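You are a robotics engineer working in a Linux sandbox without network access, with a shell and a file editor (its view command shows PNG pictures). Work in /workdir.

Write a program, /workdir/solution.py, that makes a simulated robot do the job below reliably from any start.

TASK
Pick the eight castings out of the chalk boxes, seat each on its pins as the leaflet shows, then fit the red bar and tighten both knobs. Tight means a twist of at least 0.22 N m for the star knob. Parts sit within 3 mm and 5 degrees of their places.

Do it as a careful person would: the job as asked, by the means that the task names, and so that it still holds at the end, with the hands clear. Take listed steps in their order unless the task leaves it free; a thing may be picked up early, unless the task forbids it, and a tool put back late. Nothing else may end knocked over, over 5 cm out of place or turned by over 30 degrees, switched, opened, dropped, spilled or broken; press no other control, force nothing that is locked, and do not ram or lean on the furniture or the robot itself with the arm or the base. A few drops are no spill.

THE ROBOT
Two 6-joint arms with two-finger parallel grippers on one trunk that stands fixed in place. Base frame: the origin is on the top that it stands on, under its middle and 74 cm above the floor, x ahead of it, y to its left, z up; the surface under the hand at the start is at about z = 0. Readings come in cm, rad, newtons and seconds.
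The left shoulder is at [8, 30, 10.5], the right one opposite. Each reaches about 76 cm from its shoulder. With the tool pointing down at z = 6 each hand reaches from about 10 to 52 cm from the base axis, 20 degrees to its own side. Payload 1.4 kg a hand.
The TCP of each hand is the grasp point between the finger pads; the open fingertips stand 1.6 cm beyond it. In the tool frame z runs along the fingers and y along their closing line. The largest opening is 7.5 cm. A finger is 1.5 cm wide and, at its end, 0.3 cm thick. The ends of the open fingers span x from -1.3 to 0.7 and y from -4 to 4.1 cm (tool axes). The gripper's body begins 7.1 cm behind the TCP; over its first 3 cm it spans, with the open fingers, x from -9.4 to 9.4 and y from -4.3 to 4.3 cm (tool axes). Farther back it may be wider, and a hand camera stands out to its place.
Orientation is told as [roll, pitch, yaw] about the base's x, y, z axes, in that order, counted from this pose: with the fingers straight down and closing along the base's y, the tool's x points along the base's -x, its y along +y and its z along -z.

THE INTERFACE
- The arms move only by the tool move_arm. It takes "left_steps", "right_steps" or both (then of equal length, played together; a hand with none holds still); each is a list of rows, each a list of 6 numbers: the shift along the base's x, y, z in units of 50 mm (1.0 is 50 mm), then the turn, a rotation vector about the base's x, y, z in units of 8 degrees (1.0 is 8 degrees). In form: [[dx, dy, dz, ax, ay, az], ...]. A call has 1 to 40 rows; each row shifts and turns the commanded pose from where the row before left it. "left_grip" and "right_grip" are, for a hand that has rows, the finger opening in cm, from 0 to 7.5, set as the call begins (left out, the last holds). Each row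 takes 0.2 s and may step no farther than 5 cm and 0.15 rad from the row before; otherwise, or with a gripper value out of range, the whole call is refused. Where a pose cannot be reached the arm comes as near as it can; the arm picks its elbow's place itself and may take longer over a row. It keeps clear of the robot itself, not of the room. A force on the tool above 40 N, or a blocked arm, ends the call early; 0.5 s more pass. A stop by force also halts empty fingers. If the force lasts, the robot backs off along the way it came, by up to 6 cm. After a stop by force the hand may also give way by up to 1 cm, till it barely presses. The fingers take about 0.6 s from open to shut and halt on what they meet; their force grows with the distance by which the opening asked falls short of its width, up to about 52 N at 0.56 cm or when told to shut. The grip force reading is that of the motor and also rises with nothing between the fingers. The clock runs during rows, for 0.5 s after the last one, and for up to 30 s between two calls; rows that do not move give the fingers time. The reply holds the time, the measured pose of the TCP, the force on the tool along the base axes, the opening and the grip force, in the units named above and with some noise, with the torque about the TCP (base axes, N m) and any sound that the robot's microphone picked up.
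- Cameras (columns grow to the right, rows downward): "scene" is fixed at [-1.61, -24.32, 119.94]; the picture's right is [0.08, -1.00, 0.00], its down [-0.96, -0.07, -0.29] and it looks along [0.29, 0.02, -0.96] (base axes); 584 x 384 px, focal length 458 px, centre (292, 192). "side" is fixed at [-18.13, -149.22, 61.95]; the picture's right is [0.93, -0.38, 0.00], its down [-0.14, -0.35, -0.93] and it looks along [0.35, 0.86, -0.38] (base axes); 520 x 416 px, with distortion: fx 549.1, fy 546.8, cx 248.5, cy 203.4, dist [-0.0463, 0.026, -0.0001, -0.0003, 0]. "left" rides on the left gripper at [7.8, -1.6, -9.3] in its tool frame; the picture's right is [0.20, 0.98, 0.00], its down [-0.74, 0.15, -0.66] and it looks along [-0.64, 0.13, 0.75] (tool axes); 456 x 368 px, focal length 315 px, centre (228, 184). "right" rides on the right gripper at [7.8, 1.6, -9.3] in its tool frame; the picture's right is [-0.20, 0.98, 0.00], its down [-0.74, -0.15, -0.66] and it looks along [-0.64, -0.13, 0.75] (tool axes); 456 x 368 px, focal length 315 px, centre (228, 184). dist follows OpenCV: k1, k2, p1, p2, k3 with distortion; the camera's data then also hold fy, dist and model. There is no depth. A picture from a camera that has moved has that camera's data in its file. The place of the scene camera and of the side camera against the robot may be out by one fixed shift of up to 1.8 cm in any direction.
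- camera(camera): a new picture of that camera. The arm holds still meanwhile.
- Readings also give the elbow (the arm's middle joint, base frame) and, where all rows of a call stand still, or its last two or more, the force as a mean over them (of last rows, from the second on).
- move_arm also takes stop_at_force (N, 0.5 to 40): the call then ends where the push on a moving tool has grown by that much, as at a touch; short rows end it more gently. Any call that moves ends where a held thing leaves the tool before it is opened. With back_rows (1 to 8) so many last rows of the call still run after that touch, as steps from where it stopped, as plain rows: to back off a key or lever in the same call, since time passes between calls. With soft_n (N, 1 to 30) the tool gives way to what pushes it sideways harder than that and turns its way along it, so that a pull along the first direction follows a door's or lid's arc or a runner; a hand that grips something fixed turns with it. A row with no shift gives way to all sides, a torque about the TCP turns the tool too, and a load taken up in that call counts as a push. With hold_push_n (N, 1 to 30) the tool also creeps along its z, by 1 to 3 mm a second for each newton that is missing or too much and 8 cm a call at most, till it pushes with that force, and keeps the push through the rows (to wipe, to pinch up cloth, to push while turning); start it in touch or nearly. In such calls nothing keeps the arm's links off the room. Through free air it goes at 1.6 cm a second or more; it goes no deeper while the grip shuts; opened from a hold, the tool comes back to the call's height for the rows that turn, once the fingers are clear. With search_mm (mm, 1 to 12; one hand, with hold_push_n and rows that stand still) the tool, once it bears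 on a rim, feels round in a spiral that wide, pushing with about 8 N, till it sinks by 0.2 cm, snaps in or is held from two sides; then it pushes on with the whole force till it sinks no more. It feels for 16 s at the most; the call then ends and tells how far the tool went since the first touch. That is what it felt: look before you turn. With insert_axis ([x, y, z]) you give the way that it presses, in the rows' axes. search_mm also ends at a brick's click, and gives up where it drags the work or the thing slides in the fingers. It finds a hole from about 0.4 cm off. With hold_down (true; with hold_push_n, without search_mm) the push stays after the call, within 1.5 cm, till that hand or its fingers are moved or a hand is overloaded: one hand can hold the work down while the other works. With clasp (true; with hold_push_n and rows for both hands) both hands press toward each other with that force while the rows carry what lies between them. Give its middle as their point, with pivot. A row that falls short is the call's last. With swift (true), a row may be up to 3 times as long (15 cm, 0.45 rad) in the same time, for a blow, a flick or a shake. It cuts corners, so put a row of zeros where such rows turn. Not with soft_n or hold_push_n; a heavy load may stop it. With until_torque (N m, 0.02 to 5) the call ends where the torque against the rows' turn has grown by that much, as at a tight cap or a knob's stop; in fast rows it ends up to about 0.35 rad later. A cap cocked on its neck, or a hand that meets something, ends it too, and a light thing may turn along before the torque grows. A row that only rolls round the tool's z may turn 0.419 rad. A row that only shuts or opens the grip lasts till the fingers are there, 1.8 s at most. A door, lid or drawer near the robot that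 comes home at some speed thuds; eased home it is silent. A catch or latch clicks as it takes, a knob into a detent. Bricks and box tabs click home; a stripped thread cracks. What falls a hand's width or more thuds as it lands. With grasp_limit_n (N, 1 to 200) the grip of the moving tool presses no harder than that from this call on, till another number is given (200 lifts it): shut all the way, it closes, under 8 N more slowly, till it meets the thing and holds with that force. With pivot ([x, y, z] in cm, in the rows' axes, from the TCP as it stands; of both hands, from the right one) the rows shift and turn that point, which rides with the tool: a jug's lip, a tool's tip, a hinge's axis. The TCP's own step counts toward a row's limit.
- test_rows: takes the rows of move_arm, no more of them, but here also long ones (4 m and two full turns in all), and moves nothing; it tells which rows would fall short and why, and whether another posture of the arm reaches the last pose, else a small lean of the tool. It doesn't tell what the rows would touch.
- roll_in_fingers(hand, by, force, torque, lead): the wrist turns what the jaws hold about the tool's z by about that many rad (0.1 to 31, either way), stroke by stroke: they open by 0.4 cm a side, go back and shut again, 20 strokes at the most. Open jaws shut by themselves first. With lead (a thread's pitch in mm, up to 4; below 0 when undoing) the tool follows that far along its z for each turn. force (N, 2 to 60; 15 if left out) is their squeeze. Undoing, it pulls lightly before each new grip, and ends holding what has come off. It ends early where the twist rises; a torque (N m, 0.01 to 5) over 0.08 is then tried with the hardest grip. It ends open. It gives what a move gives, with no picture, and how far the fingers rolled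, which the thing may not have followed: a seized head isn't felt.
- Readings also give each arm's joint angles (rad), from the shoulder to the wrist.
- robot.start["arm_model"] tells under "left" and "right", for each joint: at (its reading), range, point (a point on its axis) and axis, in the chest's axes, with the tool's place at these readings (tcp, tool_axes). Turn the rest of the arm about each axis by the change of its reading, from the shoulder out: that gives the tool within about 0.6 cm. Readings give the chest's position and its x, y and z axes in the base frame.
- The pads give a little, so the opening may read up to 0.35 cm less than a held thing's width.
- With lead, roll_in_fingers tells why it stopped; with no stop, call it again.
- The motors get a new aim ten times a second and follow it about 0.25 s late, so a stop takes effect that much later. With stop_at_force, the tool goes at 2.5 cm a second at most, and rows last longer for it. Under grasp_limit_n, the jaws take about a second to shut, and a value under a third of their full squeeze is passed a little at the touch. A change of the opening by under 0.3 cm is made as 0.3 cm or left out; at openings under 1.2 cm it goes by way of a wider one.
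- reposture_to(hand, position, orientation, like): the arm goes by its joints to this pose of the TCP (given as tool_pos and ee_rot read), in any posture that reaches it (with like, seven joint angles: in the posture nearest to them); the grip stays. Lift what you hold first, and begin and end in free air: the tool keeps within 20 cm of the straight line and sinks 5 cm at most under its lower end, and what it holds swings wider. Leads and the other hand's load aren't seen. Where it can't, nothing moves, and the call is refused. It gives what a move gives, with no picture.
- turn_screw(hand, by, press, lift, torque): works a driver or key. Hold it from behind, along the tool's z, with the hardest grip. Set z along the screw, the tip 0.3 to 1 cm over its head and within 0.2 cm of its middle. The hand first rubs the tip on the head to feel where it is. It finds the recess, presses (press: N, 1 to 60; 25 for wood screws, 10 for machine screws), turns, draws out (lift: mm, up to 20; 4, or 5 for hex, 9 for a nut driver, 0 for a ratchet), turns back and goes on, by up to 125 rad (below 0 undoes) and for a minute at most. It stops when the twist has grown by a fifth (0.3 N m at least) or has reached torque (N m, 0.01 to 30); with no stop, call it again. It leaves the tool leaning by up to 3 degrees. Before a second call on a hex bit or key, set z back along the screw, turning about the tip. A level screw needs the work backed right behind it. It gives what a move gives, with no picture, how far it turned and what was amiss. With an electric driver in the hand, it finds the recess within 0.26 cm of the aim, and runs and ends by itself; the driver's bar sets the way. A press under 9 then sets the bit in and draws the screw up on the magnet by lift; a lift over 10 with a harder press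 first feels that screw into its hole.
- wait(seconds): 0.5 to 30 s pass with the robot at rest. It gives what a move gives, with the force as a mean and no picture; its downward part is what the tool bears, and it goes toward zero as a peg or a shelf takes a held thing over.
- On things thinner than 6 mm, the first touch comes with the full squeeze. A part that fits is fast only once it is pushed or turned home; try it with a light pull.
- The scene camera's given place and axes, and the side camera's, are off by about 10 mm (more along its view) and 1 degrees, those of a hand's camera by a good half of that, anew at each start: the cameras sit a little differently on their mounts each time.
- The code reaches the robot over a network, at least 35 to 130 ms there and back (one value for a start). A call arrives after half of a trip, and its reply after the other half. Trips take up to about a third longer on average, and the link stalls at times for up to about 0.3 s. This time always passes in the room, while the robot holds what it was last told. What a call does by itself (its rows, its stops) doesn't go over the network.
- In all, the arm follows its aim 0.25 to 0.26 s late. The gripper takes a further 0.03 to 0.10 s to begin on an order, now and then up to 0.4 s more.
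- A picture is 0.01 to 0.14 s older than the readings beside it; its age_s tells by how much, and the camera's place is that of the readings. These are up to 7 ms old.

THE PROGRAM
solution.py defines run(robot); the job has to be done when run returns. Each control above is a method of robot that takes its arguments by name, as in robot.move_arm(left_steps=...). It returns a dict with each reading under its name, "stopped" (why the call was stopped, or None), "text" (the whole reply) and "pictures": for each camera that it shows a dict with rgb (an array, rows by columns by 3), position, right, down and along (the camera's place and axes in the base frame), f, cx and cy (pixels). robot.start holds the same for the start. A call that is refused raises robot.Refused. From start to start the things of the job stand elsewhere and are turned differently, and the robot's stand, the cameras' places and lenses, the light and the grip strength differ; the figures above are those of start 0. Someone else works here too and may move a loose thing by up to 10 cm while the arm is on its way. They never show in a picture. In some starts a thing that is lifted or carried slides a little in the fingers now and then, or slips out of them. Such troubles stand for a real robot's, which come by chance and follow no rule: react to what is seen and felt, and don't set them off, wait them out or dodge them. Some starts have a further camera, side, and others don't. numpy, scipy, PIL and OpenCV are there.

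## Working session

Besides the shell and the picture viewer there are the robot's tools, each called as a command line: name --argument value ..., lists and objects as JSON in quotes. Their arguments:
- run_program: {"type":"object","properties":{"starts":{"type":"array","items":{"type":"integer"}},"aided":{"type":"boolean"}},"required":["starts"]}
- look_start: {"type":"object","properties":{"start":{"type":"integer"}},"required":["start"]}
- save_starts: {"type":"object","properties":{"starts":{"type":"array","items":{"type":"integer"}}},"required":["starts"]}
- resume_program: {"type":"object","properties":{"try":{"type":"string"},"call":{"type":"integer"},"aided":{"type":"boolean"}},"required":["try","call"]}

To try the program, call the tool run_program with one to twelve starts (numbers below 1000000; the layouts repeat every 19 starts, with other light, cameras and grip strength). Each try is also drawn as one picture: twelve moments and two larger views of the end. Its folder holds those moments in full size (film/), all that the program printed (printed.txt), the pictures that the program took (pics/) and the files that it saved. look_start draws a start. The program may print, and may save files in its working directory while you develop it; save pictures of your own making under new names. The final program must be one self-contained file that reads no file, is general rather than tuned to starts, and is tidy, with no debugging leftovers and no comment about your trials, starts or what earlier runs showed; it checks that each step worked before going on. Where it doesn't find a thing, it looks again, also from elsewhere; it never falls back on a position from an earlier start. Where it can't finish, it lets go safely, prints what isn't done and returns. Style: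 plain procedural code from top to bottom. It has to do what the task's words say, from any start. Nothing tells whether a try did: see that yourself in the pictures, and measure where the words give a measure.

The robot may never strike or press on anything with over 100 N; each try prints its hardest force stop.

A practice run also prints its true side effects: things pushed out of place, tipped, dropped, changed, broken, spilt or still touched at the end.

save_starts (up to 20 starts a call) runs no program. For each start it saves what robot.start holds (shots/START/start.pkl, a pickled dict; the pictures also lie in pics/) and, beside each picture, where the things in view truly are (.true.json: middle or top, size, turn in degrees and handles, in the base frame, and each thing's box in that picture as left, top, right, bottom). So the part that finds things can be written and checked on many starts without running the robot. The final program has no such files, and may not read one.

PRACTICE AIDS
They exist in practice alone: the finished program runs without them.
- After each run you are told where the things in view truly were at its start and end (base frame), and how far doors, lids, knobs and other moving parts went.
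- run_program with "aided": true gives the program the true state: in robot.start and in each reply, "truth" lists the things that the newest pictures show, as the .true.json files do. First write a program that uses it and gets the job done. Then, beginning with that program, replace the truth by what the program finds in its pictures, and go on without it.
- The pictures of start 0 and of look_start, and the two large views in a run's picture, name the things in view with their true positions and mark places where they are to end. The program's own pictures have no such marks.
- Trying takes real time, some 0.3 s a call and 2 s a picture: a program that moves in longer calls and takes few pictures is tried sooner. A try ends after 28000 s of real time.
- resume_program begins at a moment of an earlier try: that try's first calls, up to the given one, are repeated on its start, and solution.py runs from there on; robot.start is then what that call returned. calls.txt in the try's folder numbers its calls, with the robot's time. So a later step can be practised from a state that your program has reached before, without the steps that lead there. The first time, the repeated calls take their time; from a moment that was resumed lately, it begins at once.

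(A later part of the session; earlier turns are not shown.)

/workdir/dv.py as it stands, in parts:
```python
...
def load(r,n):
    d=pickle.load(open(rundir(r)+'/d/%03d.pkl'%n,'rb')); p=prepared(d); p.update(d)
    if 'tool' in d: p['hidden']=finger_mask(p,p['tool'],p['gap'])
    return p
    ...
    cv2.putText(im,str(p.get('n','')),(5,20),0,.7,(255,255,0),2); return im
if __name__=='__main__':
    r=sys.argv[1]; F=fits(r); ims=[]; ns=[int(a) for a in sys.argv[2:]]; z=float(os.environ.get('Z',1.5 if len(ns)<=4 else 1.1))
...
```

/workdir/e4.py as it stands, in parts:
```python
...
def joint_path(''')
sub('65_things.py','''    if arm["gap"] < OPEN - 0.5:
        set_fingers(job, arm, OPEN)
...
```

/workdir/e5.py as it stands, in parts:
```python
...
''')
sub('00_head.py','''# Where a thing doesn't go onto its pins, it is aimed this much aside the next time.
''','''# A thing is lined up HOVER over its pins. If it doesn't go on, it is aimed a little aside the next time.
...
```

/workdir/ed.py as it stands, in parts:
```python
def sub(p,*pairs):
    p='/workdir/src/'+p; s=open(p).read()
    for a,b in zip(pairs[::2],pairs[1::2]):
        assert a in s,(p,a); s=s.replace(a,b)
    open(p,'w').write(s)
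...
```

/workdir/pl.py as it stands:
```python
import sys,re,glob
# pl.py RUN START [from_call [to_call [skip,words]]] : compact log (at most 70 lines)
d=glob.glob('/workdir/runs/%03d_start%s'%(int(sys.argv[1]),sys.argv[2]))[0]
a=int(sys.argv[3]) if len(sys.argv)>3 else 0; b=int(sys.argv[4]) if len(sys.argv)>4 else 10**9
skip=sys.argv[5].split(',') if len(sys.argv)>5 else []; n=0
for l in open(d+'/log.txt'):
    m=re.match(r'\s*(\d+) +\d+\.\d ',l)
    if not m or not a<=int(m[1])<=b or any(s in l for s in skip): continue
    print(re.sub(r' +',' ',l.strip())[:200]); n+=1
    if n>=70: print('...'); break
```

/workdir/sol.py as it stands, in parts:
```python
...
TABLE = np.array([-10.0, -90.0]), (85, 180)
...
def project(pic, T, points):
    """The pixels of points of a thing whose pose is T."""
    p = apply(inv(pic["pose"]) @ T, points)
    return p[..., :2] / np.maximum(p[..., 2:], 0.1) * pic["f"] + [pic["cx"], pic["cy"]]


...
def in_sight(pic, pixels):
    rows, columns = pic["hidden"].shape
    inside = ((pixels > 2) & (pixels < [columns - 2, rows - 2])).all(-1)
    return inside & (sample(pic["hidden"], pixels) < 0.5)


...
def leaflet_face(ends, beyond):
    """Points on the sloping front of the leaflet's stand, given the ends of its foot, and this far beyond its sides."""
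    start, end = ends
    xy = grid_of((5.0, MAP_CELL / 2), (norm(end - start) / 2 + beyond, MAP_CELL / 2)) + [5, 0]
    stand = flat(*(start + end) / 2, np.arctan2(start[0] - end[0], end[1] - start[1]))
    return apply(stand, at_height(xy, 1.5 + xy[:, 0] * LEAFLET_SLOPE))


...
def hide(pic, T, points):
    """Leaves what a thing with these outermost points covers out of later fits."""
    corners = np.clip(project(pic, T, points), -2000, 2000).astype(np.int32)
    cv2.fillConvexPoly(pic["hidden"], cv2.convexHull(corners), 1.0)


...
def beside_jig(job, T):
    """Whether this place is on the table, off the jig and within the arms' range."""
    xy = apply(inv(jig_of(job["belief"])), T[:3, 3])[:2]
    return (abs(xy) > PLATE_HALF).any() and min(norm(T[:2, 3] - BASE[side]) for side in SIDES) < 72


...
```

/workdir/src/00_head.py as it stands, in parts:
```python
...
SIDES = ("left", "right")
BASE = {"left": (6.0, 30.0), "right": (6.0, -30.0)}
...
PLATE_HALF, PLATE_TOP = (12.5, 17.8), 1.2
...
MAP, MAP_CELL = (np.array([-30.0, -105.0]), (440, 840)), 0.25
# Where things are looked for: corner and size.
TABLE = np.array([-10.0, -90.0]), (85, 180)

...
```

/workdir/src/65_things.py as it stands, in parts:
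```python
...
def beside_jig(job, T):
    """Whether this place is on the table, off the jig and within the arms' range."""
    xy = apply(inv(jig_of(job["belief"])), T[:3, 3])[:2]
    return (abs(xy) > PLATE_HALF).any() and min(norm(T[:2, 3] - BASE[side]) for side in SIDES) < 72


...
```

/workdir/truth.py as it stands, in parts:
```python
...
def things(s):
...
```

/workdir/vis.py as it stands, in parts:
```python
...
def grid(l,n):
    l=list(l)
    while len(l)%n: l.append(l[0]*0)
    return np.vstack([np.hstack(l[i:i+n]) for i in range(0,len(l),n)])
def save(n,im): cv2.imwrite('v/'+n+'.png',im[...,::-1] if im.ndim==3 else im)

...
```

View /workdir/runs/019_start262/film.png

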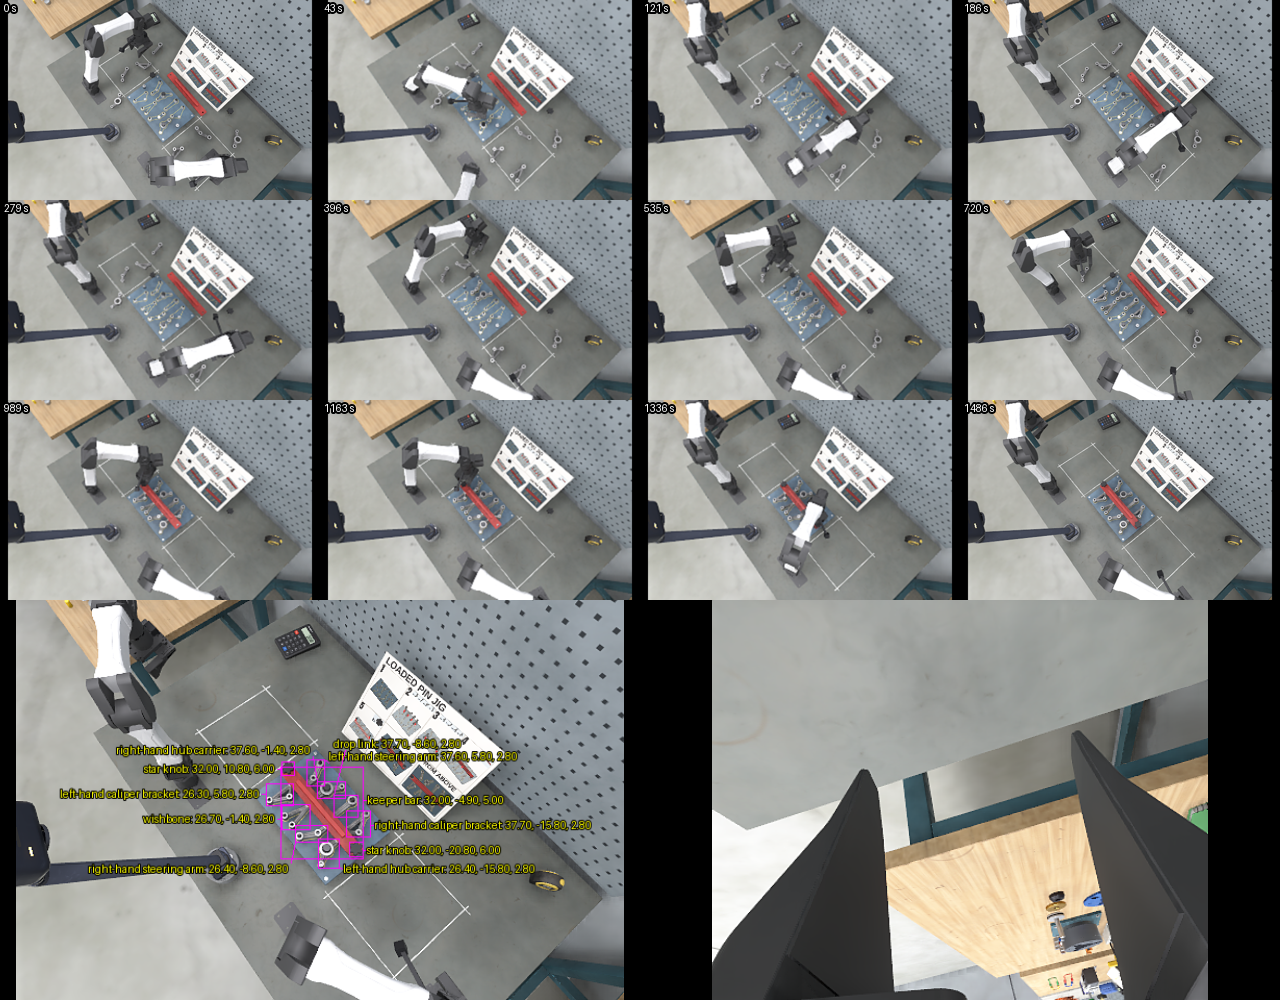

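```bash
cd /workdir && python - <<'EOF'
import pickle,numpy as np
np.set_printoptions(precision=1,suppress=True)
for s in range(19):
    p=pickle.load(open(f'shots/{s}/start.pkl','rb'))['pictures']['scene']; print(s,np.array(p['position']),end=' | ')
EOF
echo; python dv.py 19_258 $(grep -a "scene #" runs/019_start258/log.txt | head -1 | sed 's/.*#//'); python pl.py 19 258 172 235 "match,recognise,=> True,fingers" | cut -c1-170 | head -60
```

```text
0 [ -1.6 -24.3 119.9] | 1 [ -2.5 -38.4 116.2] | 2 [  5.5 -12.5 112.6] | 3 [ 56.1  44.8 147.7] | 4 [  6.8  28.1 111.5] | 5 [ 27.9   6.6 122.6] | 6 [ -3.  -29.3 107.5] | 7 [  2.2  11.4 114.8] | 8 [ -8.2 -39.1 143.1] | 9 [ -8.   20.9 150.5] | 10 [  0.9  -7.6 119.4] | 11 [ -8.5  21.9 116. ] | 12 [  3.5 -17.4 110.1] | 13 [  1.1  26.3 116.6] | 14 [  5.3   3.8 113.2] | 15 [ 10.1  -5.  110.1] | 16 [ -7.7  38.1 116.5] | 17 [-20.1  -1.6 150.1] | 18 [  5.4 -36.9 108.4] | 
172 377.9 look #52 <31.74 12.25 7.88 yaw 2.5 tilt 9.2>
172 377.9 jig n 914 0.97 [ 0.05 -0.05 0.05] [ 0.01 -0.02 -0.01]
172 377.9 TRUE [32.7, 11.4, 2.8] y-90 t0
172 377.9 CHECKPOINT install far caliper bracket
172 377.9 find far caliper bracket
172 377.9 plan far caliper bracket <9.24 -13.65 0.00 yaw 149.4 tilt 0.0> {side=right grip=4 spot=None turn=0.00 spare=2.00} lean 8 cost 0.0
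174 383.8 drive l 17 err [-0.08 0.04 -0.07] dq [ 0.23 -0.06 0.24 -0.18 -0.07 -0.05] F [0.6, 0.6, -1.7] Mz -0.05 gap 7.5
176 396.6 drive r 29 err [-0.1 0.03 0.04] dq [-0.14 0.02 -0.19 0.06 0.46 -0.3 ] F [0.8, 2.0, 1.8] Mz -0.02 gap 7.48
177 396.6 look #53 <10.93 -14.64 9.69 yaw 149.0 tilt 0.6>
178 396.6 scene #54
178 396.6 plan far caliper bracket <9.64 -14.45 0.07 yaw 150.3 tilt 0.0> {side=left grip=14 spot=<19.00 42.00 0.00 yaw 135.0 tilt 0.0> turn=0.00 spare=2.00} lean 8 cost 0
178 396.6 pick left far caliper bracket 14 2.00
179 403.9 drive r 24 err [-0.15 -0.07 -0.06] dq [-0.04 0.28 -0.12 0.16 -0.53 -0.26] F [-0.9, 3.1, -2.5] Mz 0.0 gap 7.48
180 410.7 TEXT left hand out of reach, approached as far as the arm can: row 31 (row 31: the arm would meet the robot's body; short by 1.2 cm and 0.017 rad)
180 410.7 drive l 24 err [0.7 0.38 0.28] dq [ 0.98 -0.99 1.06 -0.13 0.01 0.15] F [-0.3, 6.4, -1.5] Mz -0.05 gap 7.5
180 410.7 => False
180 410.7 note_setback far caliper bracket {side=left grip=14 spot=<19.00 42.00 0.00 yaw 135.0 tilt 0.0> turn=0.00 spare=2.00}
180 410.7 find far caliper bracket
180 410.7 plan far caliper bracket <9.64 -14.45 0.07 yaw 150.3 tilt 0.0> {side=right grip=4 spot=None turn=0.00 spare=2.00} lean 8 cost 0.0
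181 417.1 drive l 24 err [ 0.54 -0.9 -0.52] dq [-2.24 -2.26 3.45 -2.01 1.19 2.17] F [2.1, 2.3, 1.3] Mz -0.04 gap 7.5
182 417.9 reposture_to
184 424.7 drive r 24 err [-0.12 0.09 -0.02] dq [ 0.11 0.05 -0.05 -0.16 0.3 -0.27] F [0.8, 1.4, 1.7] Mz -0.02 gap 7.48
185 424.7 look #55 <11.40 -15.37 9.71 yaw 150.1 tilt 0.5>
186 424.7 scene #56
186 424.7 plan far caliper bracket <9.67 -14.44 0.05 yaw 150.3 tilt 0.0> {side=right grip=4 spot=None turn=0.00 spare=2.00} lean 8 cost 0.0
186 424.7 pick right far caliper bracket 4 2.00
187 428.2 drive r 5 err [ 0.02 -0.11 0.11] dq [ 0.26 -0.55 0.1 0.23 -0.39 0.02] F [-1.3, 1.4, 1.0] Mz -0.04 gap 7.48
188 428.2 look #57 <11.51 -14.68 6.22 yaw 150.4 tilt 7.7>
189 429.9 TEXT right hand out of reach, approached as far as the arm can: row 4 (row 4: the arm would meet the robot's body; short by 0.5 cm and 0.0 rad)
189 429.9 drive r 3 err [0.02 0.06 0.7 ] dq [-0.01 -0.66 -1.27 1.67 0.04 0.51] F [1.2, 0.9, 1.4] Mz 0.0 gap 7.48
190 430.7 TEXT right hand out of reach, approached as far as the arm can: row 1 (row 1: the arm would meet the robot's body; short by 0.5 cm and 0.017 rad)
190 430.7 drive r 1 err [0.04 0.06 0.69] dq [-0.11 -0.57 -1.3 1.66 0.06 0.49] F [0.3, 0.1, 1.4] Mz 0.0 gap 7.48
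191 430.7 look #58 <11.33 -14.45 4.80 yaw 150.3 tilt 8.2>
192 431.6 take right far caliper bracket <-1.02 -0.68 2.02 yaw 0.0 tilt 8.0> 4.50 2.02
193 432.8 TEXT right hand out of reach, approached as far as the arm can: row 3 (row 3: the arm would meet the robot's body; short by 0.7 cm and 0.0 rad)
193 432.8 drive r 4 err [ 0.24 -0.26 1.58] dq [-1.04 -1.39 -2.95 4.83 0.09 0.62] F [1.9, -1.1, 1.7] Mz 0.02 gap 6.48
194 433.6 TEXT right hand out of reach, approached as far as the arm can: row 1 (row 1: the arm would meet the robot's body; short by 0.5 cm and 0.017 rad)
194 433.6 drive r 2 err [ 0.23 -0.22 1.57] dq [-0.99 -1.35 -2.96 4.73 0.08 0.56] F [1.4, 0.0, 0.9] Mz 0.05 gap 6.48
195 435.6 drive r 4 err [-0.17 -0.13 -0.51] dq [ 0.34 0.31 1. -0.93 0.08 -0.79] F [-0.6, -0.2, -2.2] Mz 0.0 gap 6.48
195 435.6 => False
195 435.6 => False
195 435.6 note_setback far caliper bracket {side=right grip=4 spot=None turn=0.00 spare=2.00}
195 435.6 find far caliper bracket
195 435.6 plan far caliper bracket <9.63 -14.48 0.03 yaw 150.2 tilt 0.0> {side=right grip=6 spot=None turn=0.00 spare=2.00} lean 24 cost 0.8
197 438.9 drive r 5 err [-0.42 -0.01 -0.16] dq [ 0.06 -0.48 0.4 -0.28 1.38 -0.04] F [1.1, -0.7, -2.1] Mz 0.04 gap 7.48
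198 439.7 reposture_to
200 440.4 look #59 <11.42 -15.41 10.06 yaw 150.1 tilt 0.6>
201 440.4 scene #60
201 440.4 plan far caliper bracket <9.80 -14.52 0.04 yaw 150.1 tilt 0.0> {side=right grip=14 spot=<19.00 -9.00 0.00 yaw -135.0 tilt 0.0> turn=0.00 spare=2.00} lean 8 cost
201 440.4 pick right far caliper bracket 14 2.00
203 451.9 drive r 25 err [0.23 0.01 0.14] dq [-0.6 0.06 -0.37 0.11 -0.16 0.8 ] F [0.7, 3.0, 1.5] Mz 0.04 gap 7.48
204 451.9 look #61 <10.40 -13.89 6.26 yaw -29.7 tilt 8.1>
205 453.8 drive r 3 err [0.19 0.12 0.14] dq [-0.43 0.47 -0.61 0.15 -0.07 0.55] F [1.3, -0.9, 1.7] Mz 0.04 gap 7.48
206 455.2 drive r 1 err [-0.09 0.03 -0.06] dq [ 0.33 0.26 -0.02 -0.01 0.01 -0.23] F [1.3, 1.0, 0.7] Mz 0.08 gap 7.48
207 455.2 look #62 <9.96 -13.75 4.01 yaw -30.3 tilt 8.0>
208 456.3 take right far caliper bracket <-0.58 -0.68 2.02 yaw 180.0 tilt 8.0> 4.50 2.02
209 457.5 TEXT right hand out of reach, approached as far as the arm can: row 3 (row 3: the arm would meet the robot's body; short by 0.7 cm and 0.0 rad)
209 457.5 drive r 3 err [-0.07 0.04 1.36] dq [ 0.42 -0.74 -2.83 4.05 -0.1 -0.85] F [-0.9, 0.7, 1.7] Mz -0.01 gap 6.48
210 458.3 TEXT right hand out of reach, approached as far as the arm can: row 1 (row 1: the arm would meet the robot's body; short by 0.6 cm and 0.017 rad)
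210 458.3 drive r 2 err [-0.06 0.04 1.34] dq [ 0.27 -0.75 -2.8 3.98 -0. -0.69] F [-1.2, 0.5, 2.0] Mz -0.01 gap 6.48
```

View /workdir/start0/pics/000_side.png

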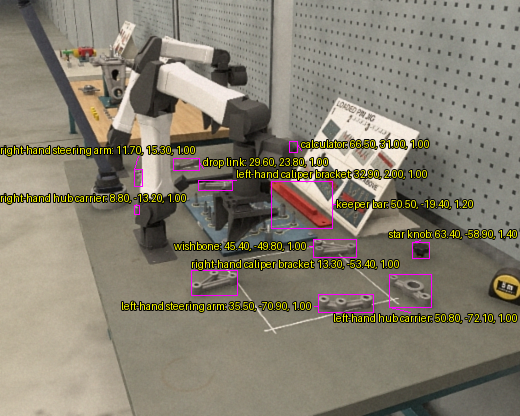

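```bash
cd /workdir && sed -n 56,82p hooks.py | cut -c1-260; grep -aE "survey|recover .* knob" runs/019_start250/log.txt runs/019_start258/log.txt | sed 's/  */ /g; s/yaw [-0-9.]* tilt [0-9.]*//g' | cut -c1-700 | grep -aoE "start[0-9]+/log.txt: ?[0-9]+|'(left|right) knob': '<[-0-9. ]*|recover.*" | tr '\n' ' ' | fold -w 200
```

```text
    p=_look(job,arm); _S['pic']+=1; p['n']=_S['pic']; _p('look #%d'%p['n'],_fmt(p['tool']))
    _pk.dump({k:v for k,v in p.items() if k not in('colour','shade','red','blue','hidden')}|dict(belief=job['belief'].copy(),mount=arm['mount'],places=dict(job['places']),call=_S['calls']),open('d/%03d.pkl'%p['n'],'wb'))
    return p
_scene=scene_picture
def scene_picture(job):
    p=_scene(job); _S['pic']+=1; p['n']=_S['pic']; _p('scene #%d'%p['n'])
    _pk.dump({k:v for k,v in p.items() if k not in('colour','shade','red','blue')}|dict(belief=job['belief'].copy()),open('d/%03d.pkl'%p['n'],'wb'))
    return p
_mn=match_near
def match_near(pic,model,T,*a,**k):
    f=_mn(pic,model,T,*a,**k); d=untwist(inv(T)@f['pose'])
    if f['match']>.5 or a[0]!=.25:
        _p('match',_fmt(model),'%.2f seen %.2f'%(f['match'],f['seen']),'d',np.degrees(d[:3]),d[3:])
    with open('d/fits.pkl','ab') as o: _pk.dump((pic.get('n'),model['name'],inv(pic['pose'])@T,inv(pic['pose'])@f['pose'],f['match']),o)
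    return f
_learn=learn
def learn(job,pic,place,fit):
    d=untwist(inv(place(job['belief']))@fit['pose']); r=_learn(job,pic,place,fit)
    if place is jig_of: _p('jig n',fit['count'],'%.2f'%fit['match'],np.degrees(d[:3]),d[3:])
    return r
_sv=survey
def survey(job,pic):
    _sv(job,pic); _p('survey',{n:_fmt(T) for n,T in job['places'].items() if n not in job['sure']},'leaflet',_fmt(job['leaflet']))
_cal=calibrate
def calibrate(job,arm,n):
    r=_cal(job,arm,n); _p('calibrated',r,job['belief'][:4],np.degrees(job['belief'][ARM_AT[arm['side']]]),untwist(inv(arm['given_mount'])@arm['mount'])); return r
_pm=plan_move
start250/log.txt: 27 'left knob': '<38.40 54.80 0.00  'right knob': '<18.20 -59.60 0.00  start250/log.txt: 492 recover right knob <18.20 -59.60 0.00 > 0.00 start250/log.txt: 503 'right knob': '<-9.40 
-1.80 0.00  start250/log.txt: 507 recover right knob <-9.40 -1.80 0.00 > 0.00 start250/log.txt: 519 'right knob': '<48.00 -6.60 0.00  start258/log.txt: 23 'left knob': '<14.80 85.80 0.00  'right knob'
: '<34.60 52.00 0.00  start258/log.txt: 436 recover left knob <14.80 85.80 0.00 > 0.00 start258/log.txt: 447 'left knob': '<34.40 52.00 0.00  'right knob': '<14.80 85.80 0.00  start258/log.txt: 557 re
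cover right knob <14.80 85.80 0.00 > 0.00 start258/log.txt: 567 'right knob': '<54.00 -14.60 0.00  
```

```bash
cd /workdir && cat > t_ks.py <<'EOF'
import os; os.environ['OMP_NUM_THREADS']=os.environ['OPENBLAS_NUM_THREADS']='1'
from dv import *
import re,truth,sol
cases=[]
for d in sorted(glob.glob('runs/01[3-9]_start*')):
    st=int(d.split('start')[1]); r=str(int(d[5:8]))+'_'+str(st); L=open(d+'/log.txt',errors='ignore').read()
    a=re.search(r'scene #(\d+)(?:(?!scene #).)*?survey',L,re.S)
    js=sorted(glob.glob(d+'/d/job_*.pkl'),key=lambda p:int(p.split('_')[-1][:-4]))
    if not a or not js or d[5:8]=='017': continue
    job=pickle.load(open(js[0],'rb')); p=load(r,int(a[1])); p['pose']=job['scene fix']@p['given']
    if job['leaflet'] is not None: hide(p,np.eye(4),leaflet_face(job['leaflet'],0.))
    K=[np.array(t['centre'][:2]) for t in truth.things(st%19) if 'knob' in t['name']]
    cases.append((r,{k:p[k] for k in('shade','mauve','hidden','pose','f','cx','cy','rgb')},K,job['belief'].copy()))
pickle.dump(cases,open('ks.pkl','wb')); print(len(cases))
EOF
python t_ks.py; cat > t_ks2.py <<'EOF'
from sol import *
import pickle,sys
from vis import save,grid
np.set_printoptions(precision=2,suppress=True,linewidth=200)
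def evaluate(fn,show=True):
    bad=0; tiles=[]
    for r,p,K,belief in pickle.load(open('ks.pkl','rb')):
        spots=sorted([(s,T) for s,T in fn(p,*TABLE,.2) if beside_jig(dict(belief=belief),T) and .4+.3*s>.45],key=lambda e:-e[0])
        tags=[min(norm(T[:2,3]-k) for k in K)<3 for s,T in spots]
        if tags[:len(K)]!=[True]*len(K):
            bad+=1; vis=[bool(in_sight(p,project(p,np.eye(4),np.array([[*k,2.]])))[0]) for k in K]
            if show: print(r,int(r.split('_')[1])%19,vis,' '.join('%s%.2f(%.0f,%.0f)'%('*' if t else '',s,*T[:2,3]) for t,(s,T) in list(zip(tags,spots))[:5]))
            for k in K:
                if not any(norm(T[:2,3]-k)<3 for s,T in spots[:len(K)]):
                    u=project(p,np.eye(4),np.array([[*k,2.]]))[0].astype(int); im=np.pad(p['rgb'],((60,60),(60,60),(0,0)))[u[1]+35:u[1]+85,u[0]+35:u[0]+85]
                    if im.shape[:2]==(50,50): im=cv2.resize(im,None,fx=3,fy=3,interpolation=cv2.INTER_CUBIC); cv2.putText(im,r,(3,12),0,.45,(255,255,0),1); tiles.append(im)
    print('bad',bad)
    if tiles: save('a',grid(tiles+[tiles[0]*0]*(-len(tiles)%8),8))
if __name__=='__main__': evaluate(spot_knobs)
EOF
python t_ks2.py | cut -c1-160
```

```text
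54
13_100 5 [True, True] *0.86(39,-21) 0.75(63,-35) *0.56(13,40) 0.40(23,52) 0.32(30,-11)
13_46 8 [True, True] 0.82(16,-85) *0.82(42,-36) *0.68(22,10) 0.44(33,-50) 0.31(16,-40)
14_100 5 [True, True] *0.85(39,-20) 0.78(63,-35) *0.57(13,40) 0.38(23,52) 0.32(30,-10)
14_106 11 [True, True] 1.02(15,86) *0.96(35,52) *0.95(54,-16) 0.34(29,-16) 0.32(18,61)
15_212 3 [True, True] *0.97(38,55) 0.63(14,-10) 0.57(22,-12) 0.56(9,16) 0.53(24,64)
15_214 5 [True, True] *0.78(37,-18) 0.62(61,-33) 0.50(27,-9) 0.49(20,-11) 0.47(24,-26)
15_218 9 [True, True] *1.14(29,-9) 0.81(68,-28) *0.79(60,52)
15_222 13 [True, True] 0.72(68,-39) *0.69(30,-23) *0.52(30,39) 0.43(18,-18) 0.34(17,-14)
18_233 5 [True, True] *0.76(38,-17) 0.67(61,-32) *0.44(13,41) 0.28(8,-48) 0.21(42,-3)
18_237 9 [True, True] *1.11(29,-8) 0.84(66,-27) *0.81(60,50) 0.17(49,12)
18_238 10 [True, True] *0.97(50,-4) 0.61(60,-27) *0.61(25,-47) 0.54(61,-19) 0.20(49,-52)
18_246 18 [True, True] 1.05(18,-87) *0.87(32,14) *0.83(57,-50) 0.45(27,35) 0.28(21,57)
19_250 3 [True, True] *0.89(38,55) 0.53(12,8) 0.52(9,16) 0.48(23,-12) 0.47(15,-9)
19_252 5 [True, True] *1.11(37,-20) 0.84(61,-35) *0.80(13,41) 0.19(-9,1) 0.18(42,28)
19_258 11 [True, True] 1.05(15,86) *1.04(35,52) *0.92(54,-15) 0.66(62,-36) 0.39(43,-23)
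bad 15
```

View /workdir/v/a.png

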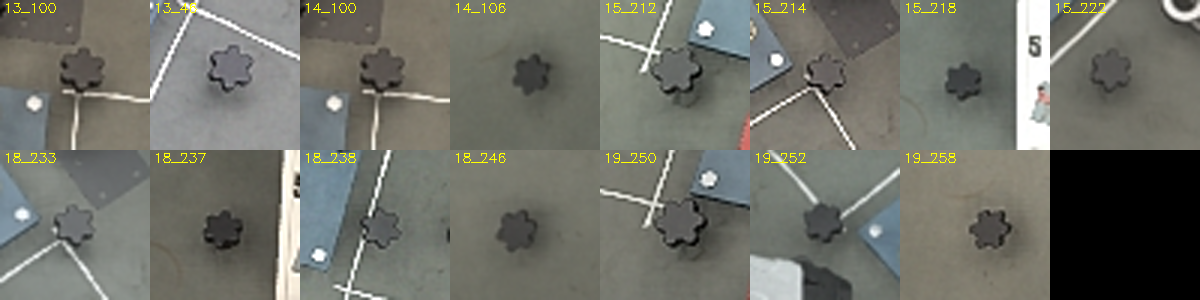

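```bash
cd /workdir && cat > t_ks3.py <<'EOF'
from t_ks2 import *
C={r:(p,K) for r,p,K,b in pickle.load(open('ks.pkl','rb'))}; ims=[]
for r,xy in (('19_258',(15,86)),('18_246',(18,-87))):
    p=C[r][0]; im=cv2.resize(p['rgb'],None,fx=1.2,fy=1.2); u=project(p,np.eye(4),np.array([[*xy,2.]]))[0]*1.2
    cv2.circle(im,tuple(u.astype(int).tolist()),14,(255,0,0),1); cv2.drawContours(im,cv2.findContours((cv2.resize(p['hidden'],None,fx=1.2,fy=1.2)>.5).astype(np.uint8),cv2.RETR_LIST,cv2.CHAIN_APPROX_NONE)[0],-1,(80,80,255),1); ims.append(im)
save('a',grid(ims,2))
EOF
python t_ks3.py
```

```text
(no output)
```

View /workdir/v/a.png

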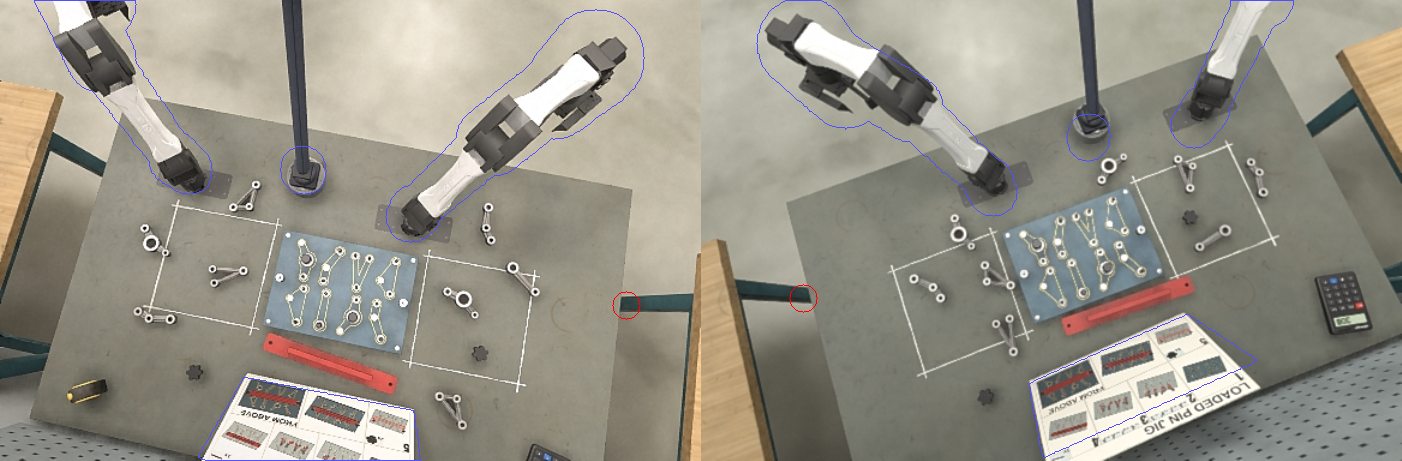

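```bash
cd /workdir && python - <<'EOF'
from ed import *
sub('65_things.py','''    return (abs(xy) > PLATE_HALF).any() and min(norm(T[:2, 3] - BASE[side]) for side in SIDES) < 72''',
'''    reach = min(norm(T[:2, 3] - BASE[side]) for side in SIDES)
    return (abs(xy) > PLATE_HALF).any() and abs(xy[1]) < TABLE_HALF and reach < 72''')
sub('00_head.py','''# Where things are looked for: corner and size.
TABLE = np.array([-10.0, -90.0]), (85, 180)''','''# Where things are looked for: corner and size, and how far at most to either side of the jig.
TABLE, TABLE_HALF = (np.array([-10.0, -90.0]), (85, 180)), 66.0''')
EOF
./build.sh x4.py; python t_ks2.py | tail -1; cat src/75_fallen.py src/82_right.py
```

```text
bad 11


# ---------------------------------------------------------------- finding a thing that has fallen

def evidence(job, pic, name, target):
    """Adds three maps to a hand's picture: edges, brass, and votes for this thing's colour.

    A vote is 1 where the colour shows, -1 where it doesn't, and 0 where something else may hide it.
    """
    seen, model = see_jig(job, aim_camera(job, pic)), job["models"][name]
    jig = jig_of(job["belief"])
    pic["pose"] = jig @ inv(seen) @ pic["pose"]
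    if job["leaflet"] is not None:
        hide(pic, shift(-0.7, 0, -1.5), leaflet_face(job["leaflet"], 1.0))
    plate = cover(pic, dict(corners=at_height(grid_of((1, 2), (1, 2)) * PLATE_HALF, 0.0)[None]), jig)
    shade, mauve, blue = (cv2.blur(pic[channel], (3, 3)) - np.median(np.r_[0, pic[channel][pic["hidden"] + off == 0]])
                          for channel, off in (("shade", 0), ("mauve", plate), ("blue", plate)))
    grey = np.minimum(mauve / 0.012 + 3 * cv2.erode(plate, np.ones((11, 11))), 2.6 - abs(blue - 0.02) / 0.045)
    brass = (blue < -0.3) & (mauve - blue / 2 > 0.12) & (mauve < 0.08)
    level = {"casting": np.where(pic["colour"].max(2) > 248, 1.0, grey), "bar": mauve / 0.17,
             "knob": np.maximum((4 * mauve - shade) / 0.5, 2 * brass)}[model["kind"]]
    votes, known = cv2.morphologyEx(np.tanh(2 * level - 2), cv2.MORPH_OPEN, None), np.zeros(level.shape, np.uint8)
    if model["kind"] != "bar":
        known = cover(pic, job["jig"], jig) | cover(pic, job["body"], np.eye(4))
        for other in job["places"].keys() - {name}:
            known |= cover(pic, job["models"][other], job["places"][other])
        unknown = cv2.erode((votes > known + pic["hidden"]).astype(np.uint8), None)
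        _, blobs, stats, _ = cv2.connectedComponentsWithStats(unknown)
        areas = stats[:, cv2.CC_STAT_AREA] * (norm(pic["pose"][:3, 3] - target) / pic["f"]) ** 2
        known |= unknown & (areas > 3 * np.ptp(model["hull"], axis=0)[:2].prod())[blobs]
    maps = dict(votes=np.where(cv2.dilate(known, np.ones((5, 5))), np.minimum(votes, 0) * (known == 0), votes),
                brass=brass, edges=np.tanh(np.hypot(*np.gradient(pic["shade"])) / 0.06))
    return dict(pic, **{key: np.pad((image * (1 - pic["hidden"]))[1:-1, 1:-1], 1).astype(np.float32)
                        for key, image in maps.items()})


def agreement(job, model, pics, T):
    """How many pixels speak for a thing at this pose; fewer if it floats over the table or sinks into it."""
    low = apply(T, model["hull"])[:, 2].min()
    total = -300 * (low if beside_jig(job, T) else min(low - PLATE_TOP, 0)) ** 2
    for pic in pics:
        mask = cover(pic, model, T)
        total += pic["votes"][mask > 0].sum() + 2 * pic["edges"][mask > cv2.erode(mask, None)].sum()
        if model["kind"] == "knob":
            insert = cover(pic, dict(corners=model["corners"][-1:] * [1, 1, 0.3]), T) > pic["hidden"]
            total += (3 * pic["brass"][insert] - 0.5 * ((pic["pose"] - T)[:3, 3] @ T[:3, 2] < 0)).sum()
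    return total


def stir(model, step, twirl=(0, 0, 0)):
    """The change of pose that moves a thing's points by about these six lengths, after a turn about its middle."""
    middle, radii = shift(z=model["hull"][:, 2].max() / 2), np.sqrt(model["spread"].sum() - model["spread"])
    return middle @ twist(step / np.r_[radii, 1, 1, 1]) @ turn(*twirl) @ inv(middle)


def climb(model, score, poses, sizes, width):
    """Improves each pose by random steps of these sizes, width of them at a time."""
    dice = np.random.default_rng(0)
    for size in sizes:
        steps = size * dice.normal(size=(width, 6)) * (dice.random((width, 6)) < 0.6)
        tried = poses[:, None] @ np.array([np.eye(4)] + [stir(model, step) for step in steps])
        poses = tried[np.arange(len(poses)), np.reshape(score(tried.reshape(-1, 4, 4)), (len(poses), -1)).argmax(1)]
    return poses


def best_of(score, poses, count):
    """So many poses that differ from each other, best first."""
    kept = []
    for T in poses[np.argsort(score(poses))[::-1]]:
        if len(kept) < count and all(norm((T - U)[:3] * [2, 2, 3, 1]) > 1.5 for U in kept):
            kept.append(T)
    return np.array(kept)


def rough_poses(model, pics, target):
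    """Poses in any attitude at which a thing lies within what all pictures show of its colour."""
    half, cell = 12.0 + norm(model["hull"], axis=1).max(), 0.3
    corner, shape = np.r_[target[:2] - half, -0.6], np.array([2 * half / cell, 2 * half / cell, 40], int)
    voxels = corner + cell * np.moveaxis(np.indices(shape), 0, -1)
    volume = np.mean([sample(cv2.blur(pic["votes"], (7, 7)), project(pic, np.eye(4), voxels)) for pic in pics], 0)
    volume = np.pad(volume[1:-1, 1:-1, 1:-1], 1, constant_values=-1)
    dice = np.random.default_rng(0)
    points = dice.choice(model["relief"], 80)

    def score(poses):
        cells = np.clip(np.rint((apply_each(poses, points) - corner) / cell).astype(int), 0, shape - 1)
        return volume[cells[..., 0], cells[..., 1], cells[..., 2]].mean(1)

    weights = np.maximum(volume.ravel(), 0.0).astype(float) ** 4 + 1e-9
    poses = np.tile(np.eye(4), (30000, 1, 1))
    poses[:, :3, :3] = Rotation.from_quat(dice.normal(size=(len(poses), 4))).as_matrix()
    poses[:, :3, 3] = (dice.choice(voxels.reshape(-1, 3), len(poses), p=weights / weights.sum())
                       - np.einsum("nij,nj->ni", poses[:, :3, :3], dice.choice(points, len(poses))))
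    return best_of(score, climb(model, score, best_of(score, poses, 200), np.geomspace(1.0, 0.15, 20), 30), 30)


def locate(job, model, pics, target):
    """The likeliest pose of a thing near this point, however it lies."""
    def score(poses):
        return [agreement(job, model, pics, T) for T in poses]

    def polished(T):
        result = minimize(lambda step: -score([T @ stir(model, step)])[0], np.zeros(6), method="Nelder-Mead",
                          options=dict(initial_simplex=0.35 * np.eye(7, 6) - 0.05, maxfev=250, xatol=0.02, fatol=5))
        return T @ stir(model, result.x)

    twirls = np.array([stir(model, np.zeros(6), k * np.pi / 5 * axis) for k in range(10) for axis in np.eye(3)[:2]])
    poses = rough_poses(model, pics, target)
    for _ in range(2):
        poses = best_of(score, (poses[:, None] @ twirls).reshape(-1, 4, 4), 16)
        poses = best_of(score, climb(model, score, poses, [0.5, 0.4, 0.3, 0.3, 0.2, 0.2], 15), 5)
        poses = best_of(score, np.array([polished(T) for T in poses]), 3)
    return poses[0]


def borne_out(model, pics, T):
    """Whether the pictures show a thing's colour where this pose puts it, and not around it."""
    inside, around = [np.zeros(1)], [np.zeros(1)]
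    for pic in pics:
        mask = cover(pic, model, T)
        inside.append(pic["votes"][mask > 0])
        around.append(pic["votes"][cv2.dilate(mask, np.ones((13, 13))) > cv2.dilate(mask, np.ones((5, 5)))])
    inside, around = np.concatenate(inside), np.concatenate(around).clip(0)
    return inside.mean() - 4 * around.mean() > max(0.18, 0.35 * abs(inside).mean())


def views_round(job, side, target, far):
    """Poses from which a hand sees a place from four sides, and their cost."""
    toward = np.arctan2(target[1] - BASE[side][1], target[0] - BASE[side][0])
    views = [view_from(job, side, target, toward + yaw * DEG, np.arange(32 if far else 24, 42, 3), 20.0)
             for yaw in (-90, -30, 30, 90)]
    return sum(min(cost, 100) for cost, _ in views), [pose for cost, pose in views if np.isfinite(cost)]


# ---------------------------------------------------------------- setting a fallen thing upright

def all_round_grips(model):
    """The tool's poses on a thing from every side, across it or by its faces, and its width in each."""
    lines = [(flat(x, y, yaw, z), width) for x, y, z, yaw, width in model["lines"]]
    lines += [(shift(*xy.mean(0)) @ turn(x=way * np.pi / 2), np.nan) for xy, *_ in model["prisms"] for way in (-1, 1)]
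    ways = np.array([turn(y=k * 15 * DEG) @ DOWN @ shift(z=-depth) for k in range(24) for depth in (-0.3, 0.3, 1.0)])
    depths, backs = np.array(FINGER_SECTIONS)[::-1, :2].T
    grips, widths = [], []
    for line, width in lines:
        x, y, z = np.moveaxis(apply_each(inv(line @ ways), model["relief"][::5]), -1, 0)
        between = (z < TIP) & (x < 0.7) & (x > np.interp(z, depths, backs))
        low, high = np.where(between, y, 9).min(1), np.where(between, y, -9).max(1)
        for k in np.flatnonzero(((z > -5.5) | (abs(x) > 11)).all(1) & (high > low) & ~(abs(high - low - width) > 0.4)):
            grips.append(line @ ways[k] @ shift(y=(low[k] + high[k]) / 2))
            widths.append(high[k] - low[k])
    return np.array(grips), np.array(widths)


def release_poses(model, lying):
    """Ways to stand a thing on the table, with costs.

    From the cheap ones it tips onto its foot. Dearer ones bring it nearer to upright, and the last keeps it as it lies.
    """
    middle, foot, ways = model["relief"].mean(0), model["hull"][model["hull"][:, 2] < 0.2], spokes(24)
    reaches = (foot - middle)[:, :2] @ ways.T
    poses, costs = [np.eye(4)], [0.0]
    for way, reach in zip(ways, reaches.max(0)):
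        for tilt in np.array([12, 25, 36, 46, 58, 68, 80, 92, 102]) * DEG:
            falls_flat = (middle[2] * np.sin(tilt) * ways @ way < 0.72 * np.cos(tilt) * reaches.max(0)).all()
            if falls_flat or tilt < tilt_of(lying) - 50 * DEG:
                poses.append(turn(-tilt * way[1], tilt * way[0]))
                costs.append(3 * tilt if falls_flat else 3 + 6 * tilt + 3 * reach)
    poses = np.array(poses + [lying])
    poses[:, :3, 3] -= apply_each(poses, middle[None])[:, 0]
    poses[:, 2, 3] -= apply_each(poses, model["hull"])[..., 2].min(1)
    return poses, np.array(costs + [30.0])


def plan_righting(job, side, name, tried):
    """How to take a fallen thing and where to let go of it, or None. The jaws may come askew and square it up."""
    model, lying = job["models"][name], job["places"][name]
    draw_maps(job, name)
    grips, widths = all_round_grips(model)
    skews = np.array([shift(z=0.8) @ turn(x, 0, z) @ shift(z=-0.8) for x, z in SKEWS])
    picks = np.argwhere((lying @ grips[:, None] @ skews)[..., 2, 2] < -0.6)
    grips, widths, skews = grips[picks[:, 0]], widths[picks[:, 0]], skews[picks[:, 1]]
    poses, askew = lying @ grips @ skews, picks[:, 1] > 0
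    lever = norm(grips[:, :3, 3] + 0.8 * grips[:, :3, 2] - model["relief"].mean(0), axis=1)
    take = sum(reach_costs(job, side, poses, above) for above in (backed(poses, 4.0), shift(z=5.0) @ poses)) / 2
    take += room_costs(job, poses, widths + 1.2 + 0.5 * askew, 6) + 0.5 * lever + 4 * (1 + poses[:, 2, 2]) + 5 * askew
    take += 2.5 * ((abs(grips[:, 2, 1]) > 0.9) & (widths < 1.7))
    take += sum(4 * np.exp(-norm(grips - grip, axis=(1, 2)) ** 2) for grip in tried)
    stands, costs = release_poses(model, lying)
    pairs = []
    for k in np.argsort(take)[:600]:
        points, tools = hand_points(widths[k] + 1.6), stands @ grips[k]
        low = (apply_each(tools, points)[..., 2] - 0.8 * (points[:, 2] < -4.5)).min(1)
        total = np.where((low > 0.2) & (tools[:, 2, 2] < -0.25), take[k] + costs + 3 * (1 + tools[:, 2, 2]), np.inf)
        pairs += [(total[j], k, j) for j in np.argsort(total)[:2] if np.isfinite(total[j])]
    spots, best = free_spots(job, model), (np.inf, None)
    way = 0.03 * norm((spots - lying)[:, :2, 3], axis=1) + 0.1 * abs(norm(spots[:, :2, 3] - BASE[side], axis=1) - 36)
    for cost, k, j in sorted(pairs)[:80] * bool(len(spots)):
        tools = spots @ stands[j] @ grips[k]
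        costs = cost + way + reach_costs(job, side, tools, backed(tools, 4.0))
        near = np.argsort(costs)[:60]
        costs = costs[near] + room_costs(job, tools[near], np.full(len(near), widths[k] + 2.5))
        if costs.min() < best[0]:
            best = costs.min(), dict(side=side, grip=grips[k], skew=skews[k], width=widths[k], cost=costs.min(),
                                     stand=spots[near[costs.argmin()]] @ stands[j])
    return best[1]


def set_upright(job, name, plan):
    """Takes a thing as it lies, stands it on the table as planned, and lets it tip onto its foot."""
    model, lying, arm = job["models"][name], job["places"][name], job["arms"][plan["side"]]
    on_thing = plan["grip"] @ plan["skew"]
    open_hand(job, arm)
    draw_maps(job)
    over = room_above(job, lying @ on_thing, OPEN, apply(lying, model["hull"])[:, 2].max() + 0.5)
    if not travel(job, arm, backed(lying @ on_thing, over + 0.5)):
        return
    pic = evidence(job, look(job, arm), name, lying[:3, 3])
    lying = max((shift(*xy) @ lying for xy in grid_of((1.05, 0.15), (1.05, 0.15))),
                key=lambda T: agreement(job, model, [pic], T) - 30 * norm(T - lying))
    job["places"][name] = tool_of(job, arm) @ arm["mount"] @ inv(pic["pose"]) @ lying
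    set_fingers(job, arm, min(OPEN, plan["width"] + 1.6))
    slide(job, arm, backed(job["places"][name] @ on_thing, over), 0.8)
    if take(job, arm, name, on_thing, plan["width"], over):
        slide(job, arm, shift(z=5.0) @ tool_of(job, arm), 0.8)
        arm["held"] = plan["skew"] @ arm["held"]
        set_down(job, arm, plan["stand"])


def recover(job, name, last, reach):
    """Looks for a thing in any attitude within reach of where it last was, and rights it.

    True once it lies upright on the table, or in its nest. One that seems to stand just where a
    close look has missed it may be propped on something, so it is moved as well.
    """
    model, tried = job["models"][name], []
    targets = [last[:2, 3] + offset for offset in ([(0, 0)] + list(reach * spokes(6)) * (reach > 0))]
    for _ in range(14):
        target = np.r_[targets[0], 2.5]
        job["places"][name] = job["places"].get(name, last)
        draw_maps(job)
        views = {side: views_round(job, side, target, model["kind"] == "bar") for side in SIDES}
        side = min(SIDES, key=lambda side: views[side][0])
        arm = job["arms"][side]
        open_hand(job, arm)
        pics = [look(job, arm) for pose in views[side][1] if travel(job, arm, pose)]
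        pics = [evidence(job, pic, name, target) for pic in pics]
        T = locate(job, model, pics, target) if len(pics) > 1 else None
        if T is None or T[0, 3] > WALL_X or not borne_out(model, pics, T):
            targets = targets[1:]
            if not targets:
                break
            continue
        job["places"][name], targets[0] = T, T[:2, 3]
        puzzling = not reach and not tried and norm((T - last)[:2, 3]) < 3.0
        if tilt_of(T) < 15 * DEG and beside_jig(job, T) and abs(T[2, 3]) < 1.0 and not puzzling:
            claim(job, name, levelled(T, 0.0))
            return True
        if tilt_of(T) < 10 * DEG and model["kind"] != "knob" and check_off(job, arm, name):
            return True
        if norm((T[:3, 3] - target)[:2]) < 5.0:
            note_bare_table(job, scene_picture(job))
            plans = [plan for plan in (plan_righting(job, side, name, tried) for side in SIDES) if plan]
            if not plans:
                break
            plan = min(plans, key=lambda plan: plan["cost"])
            tried.append(plan["grip"])
            set_upright(job, name, plan)
            targets[0] = job["places"][name][:2, 3]
    return False
```

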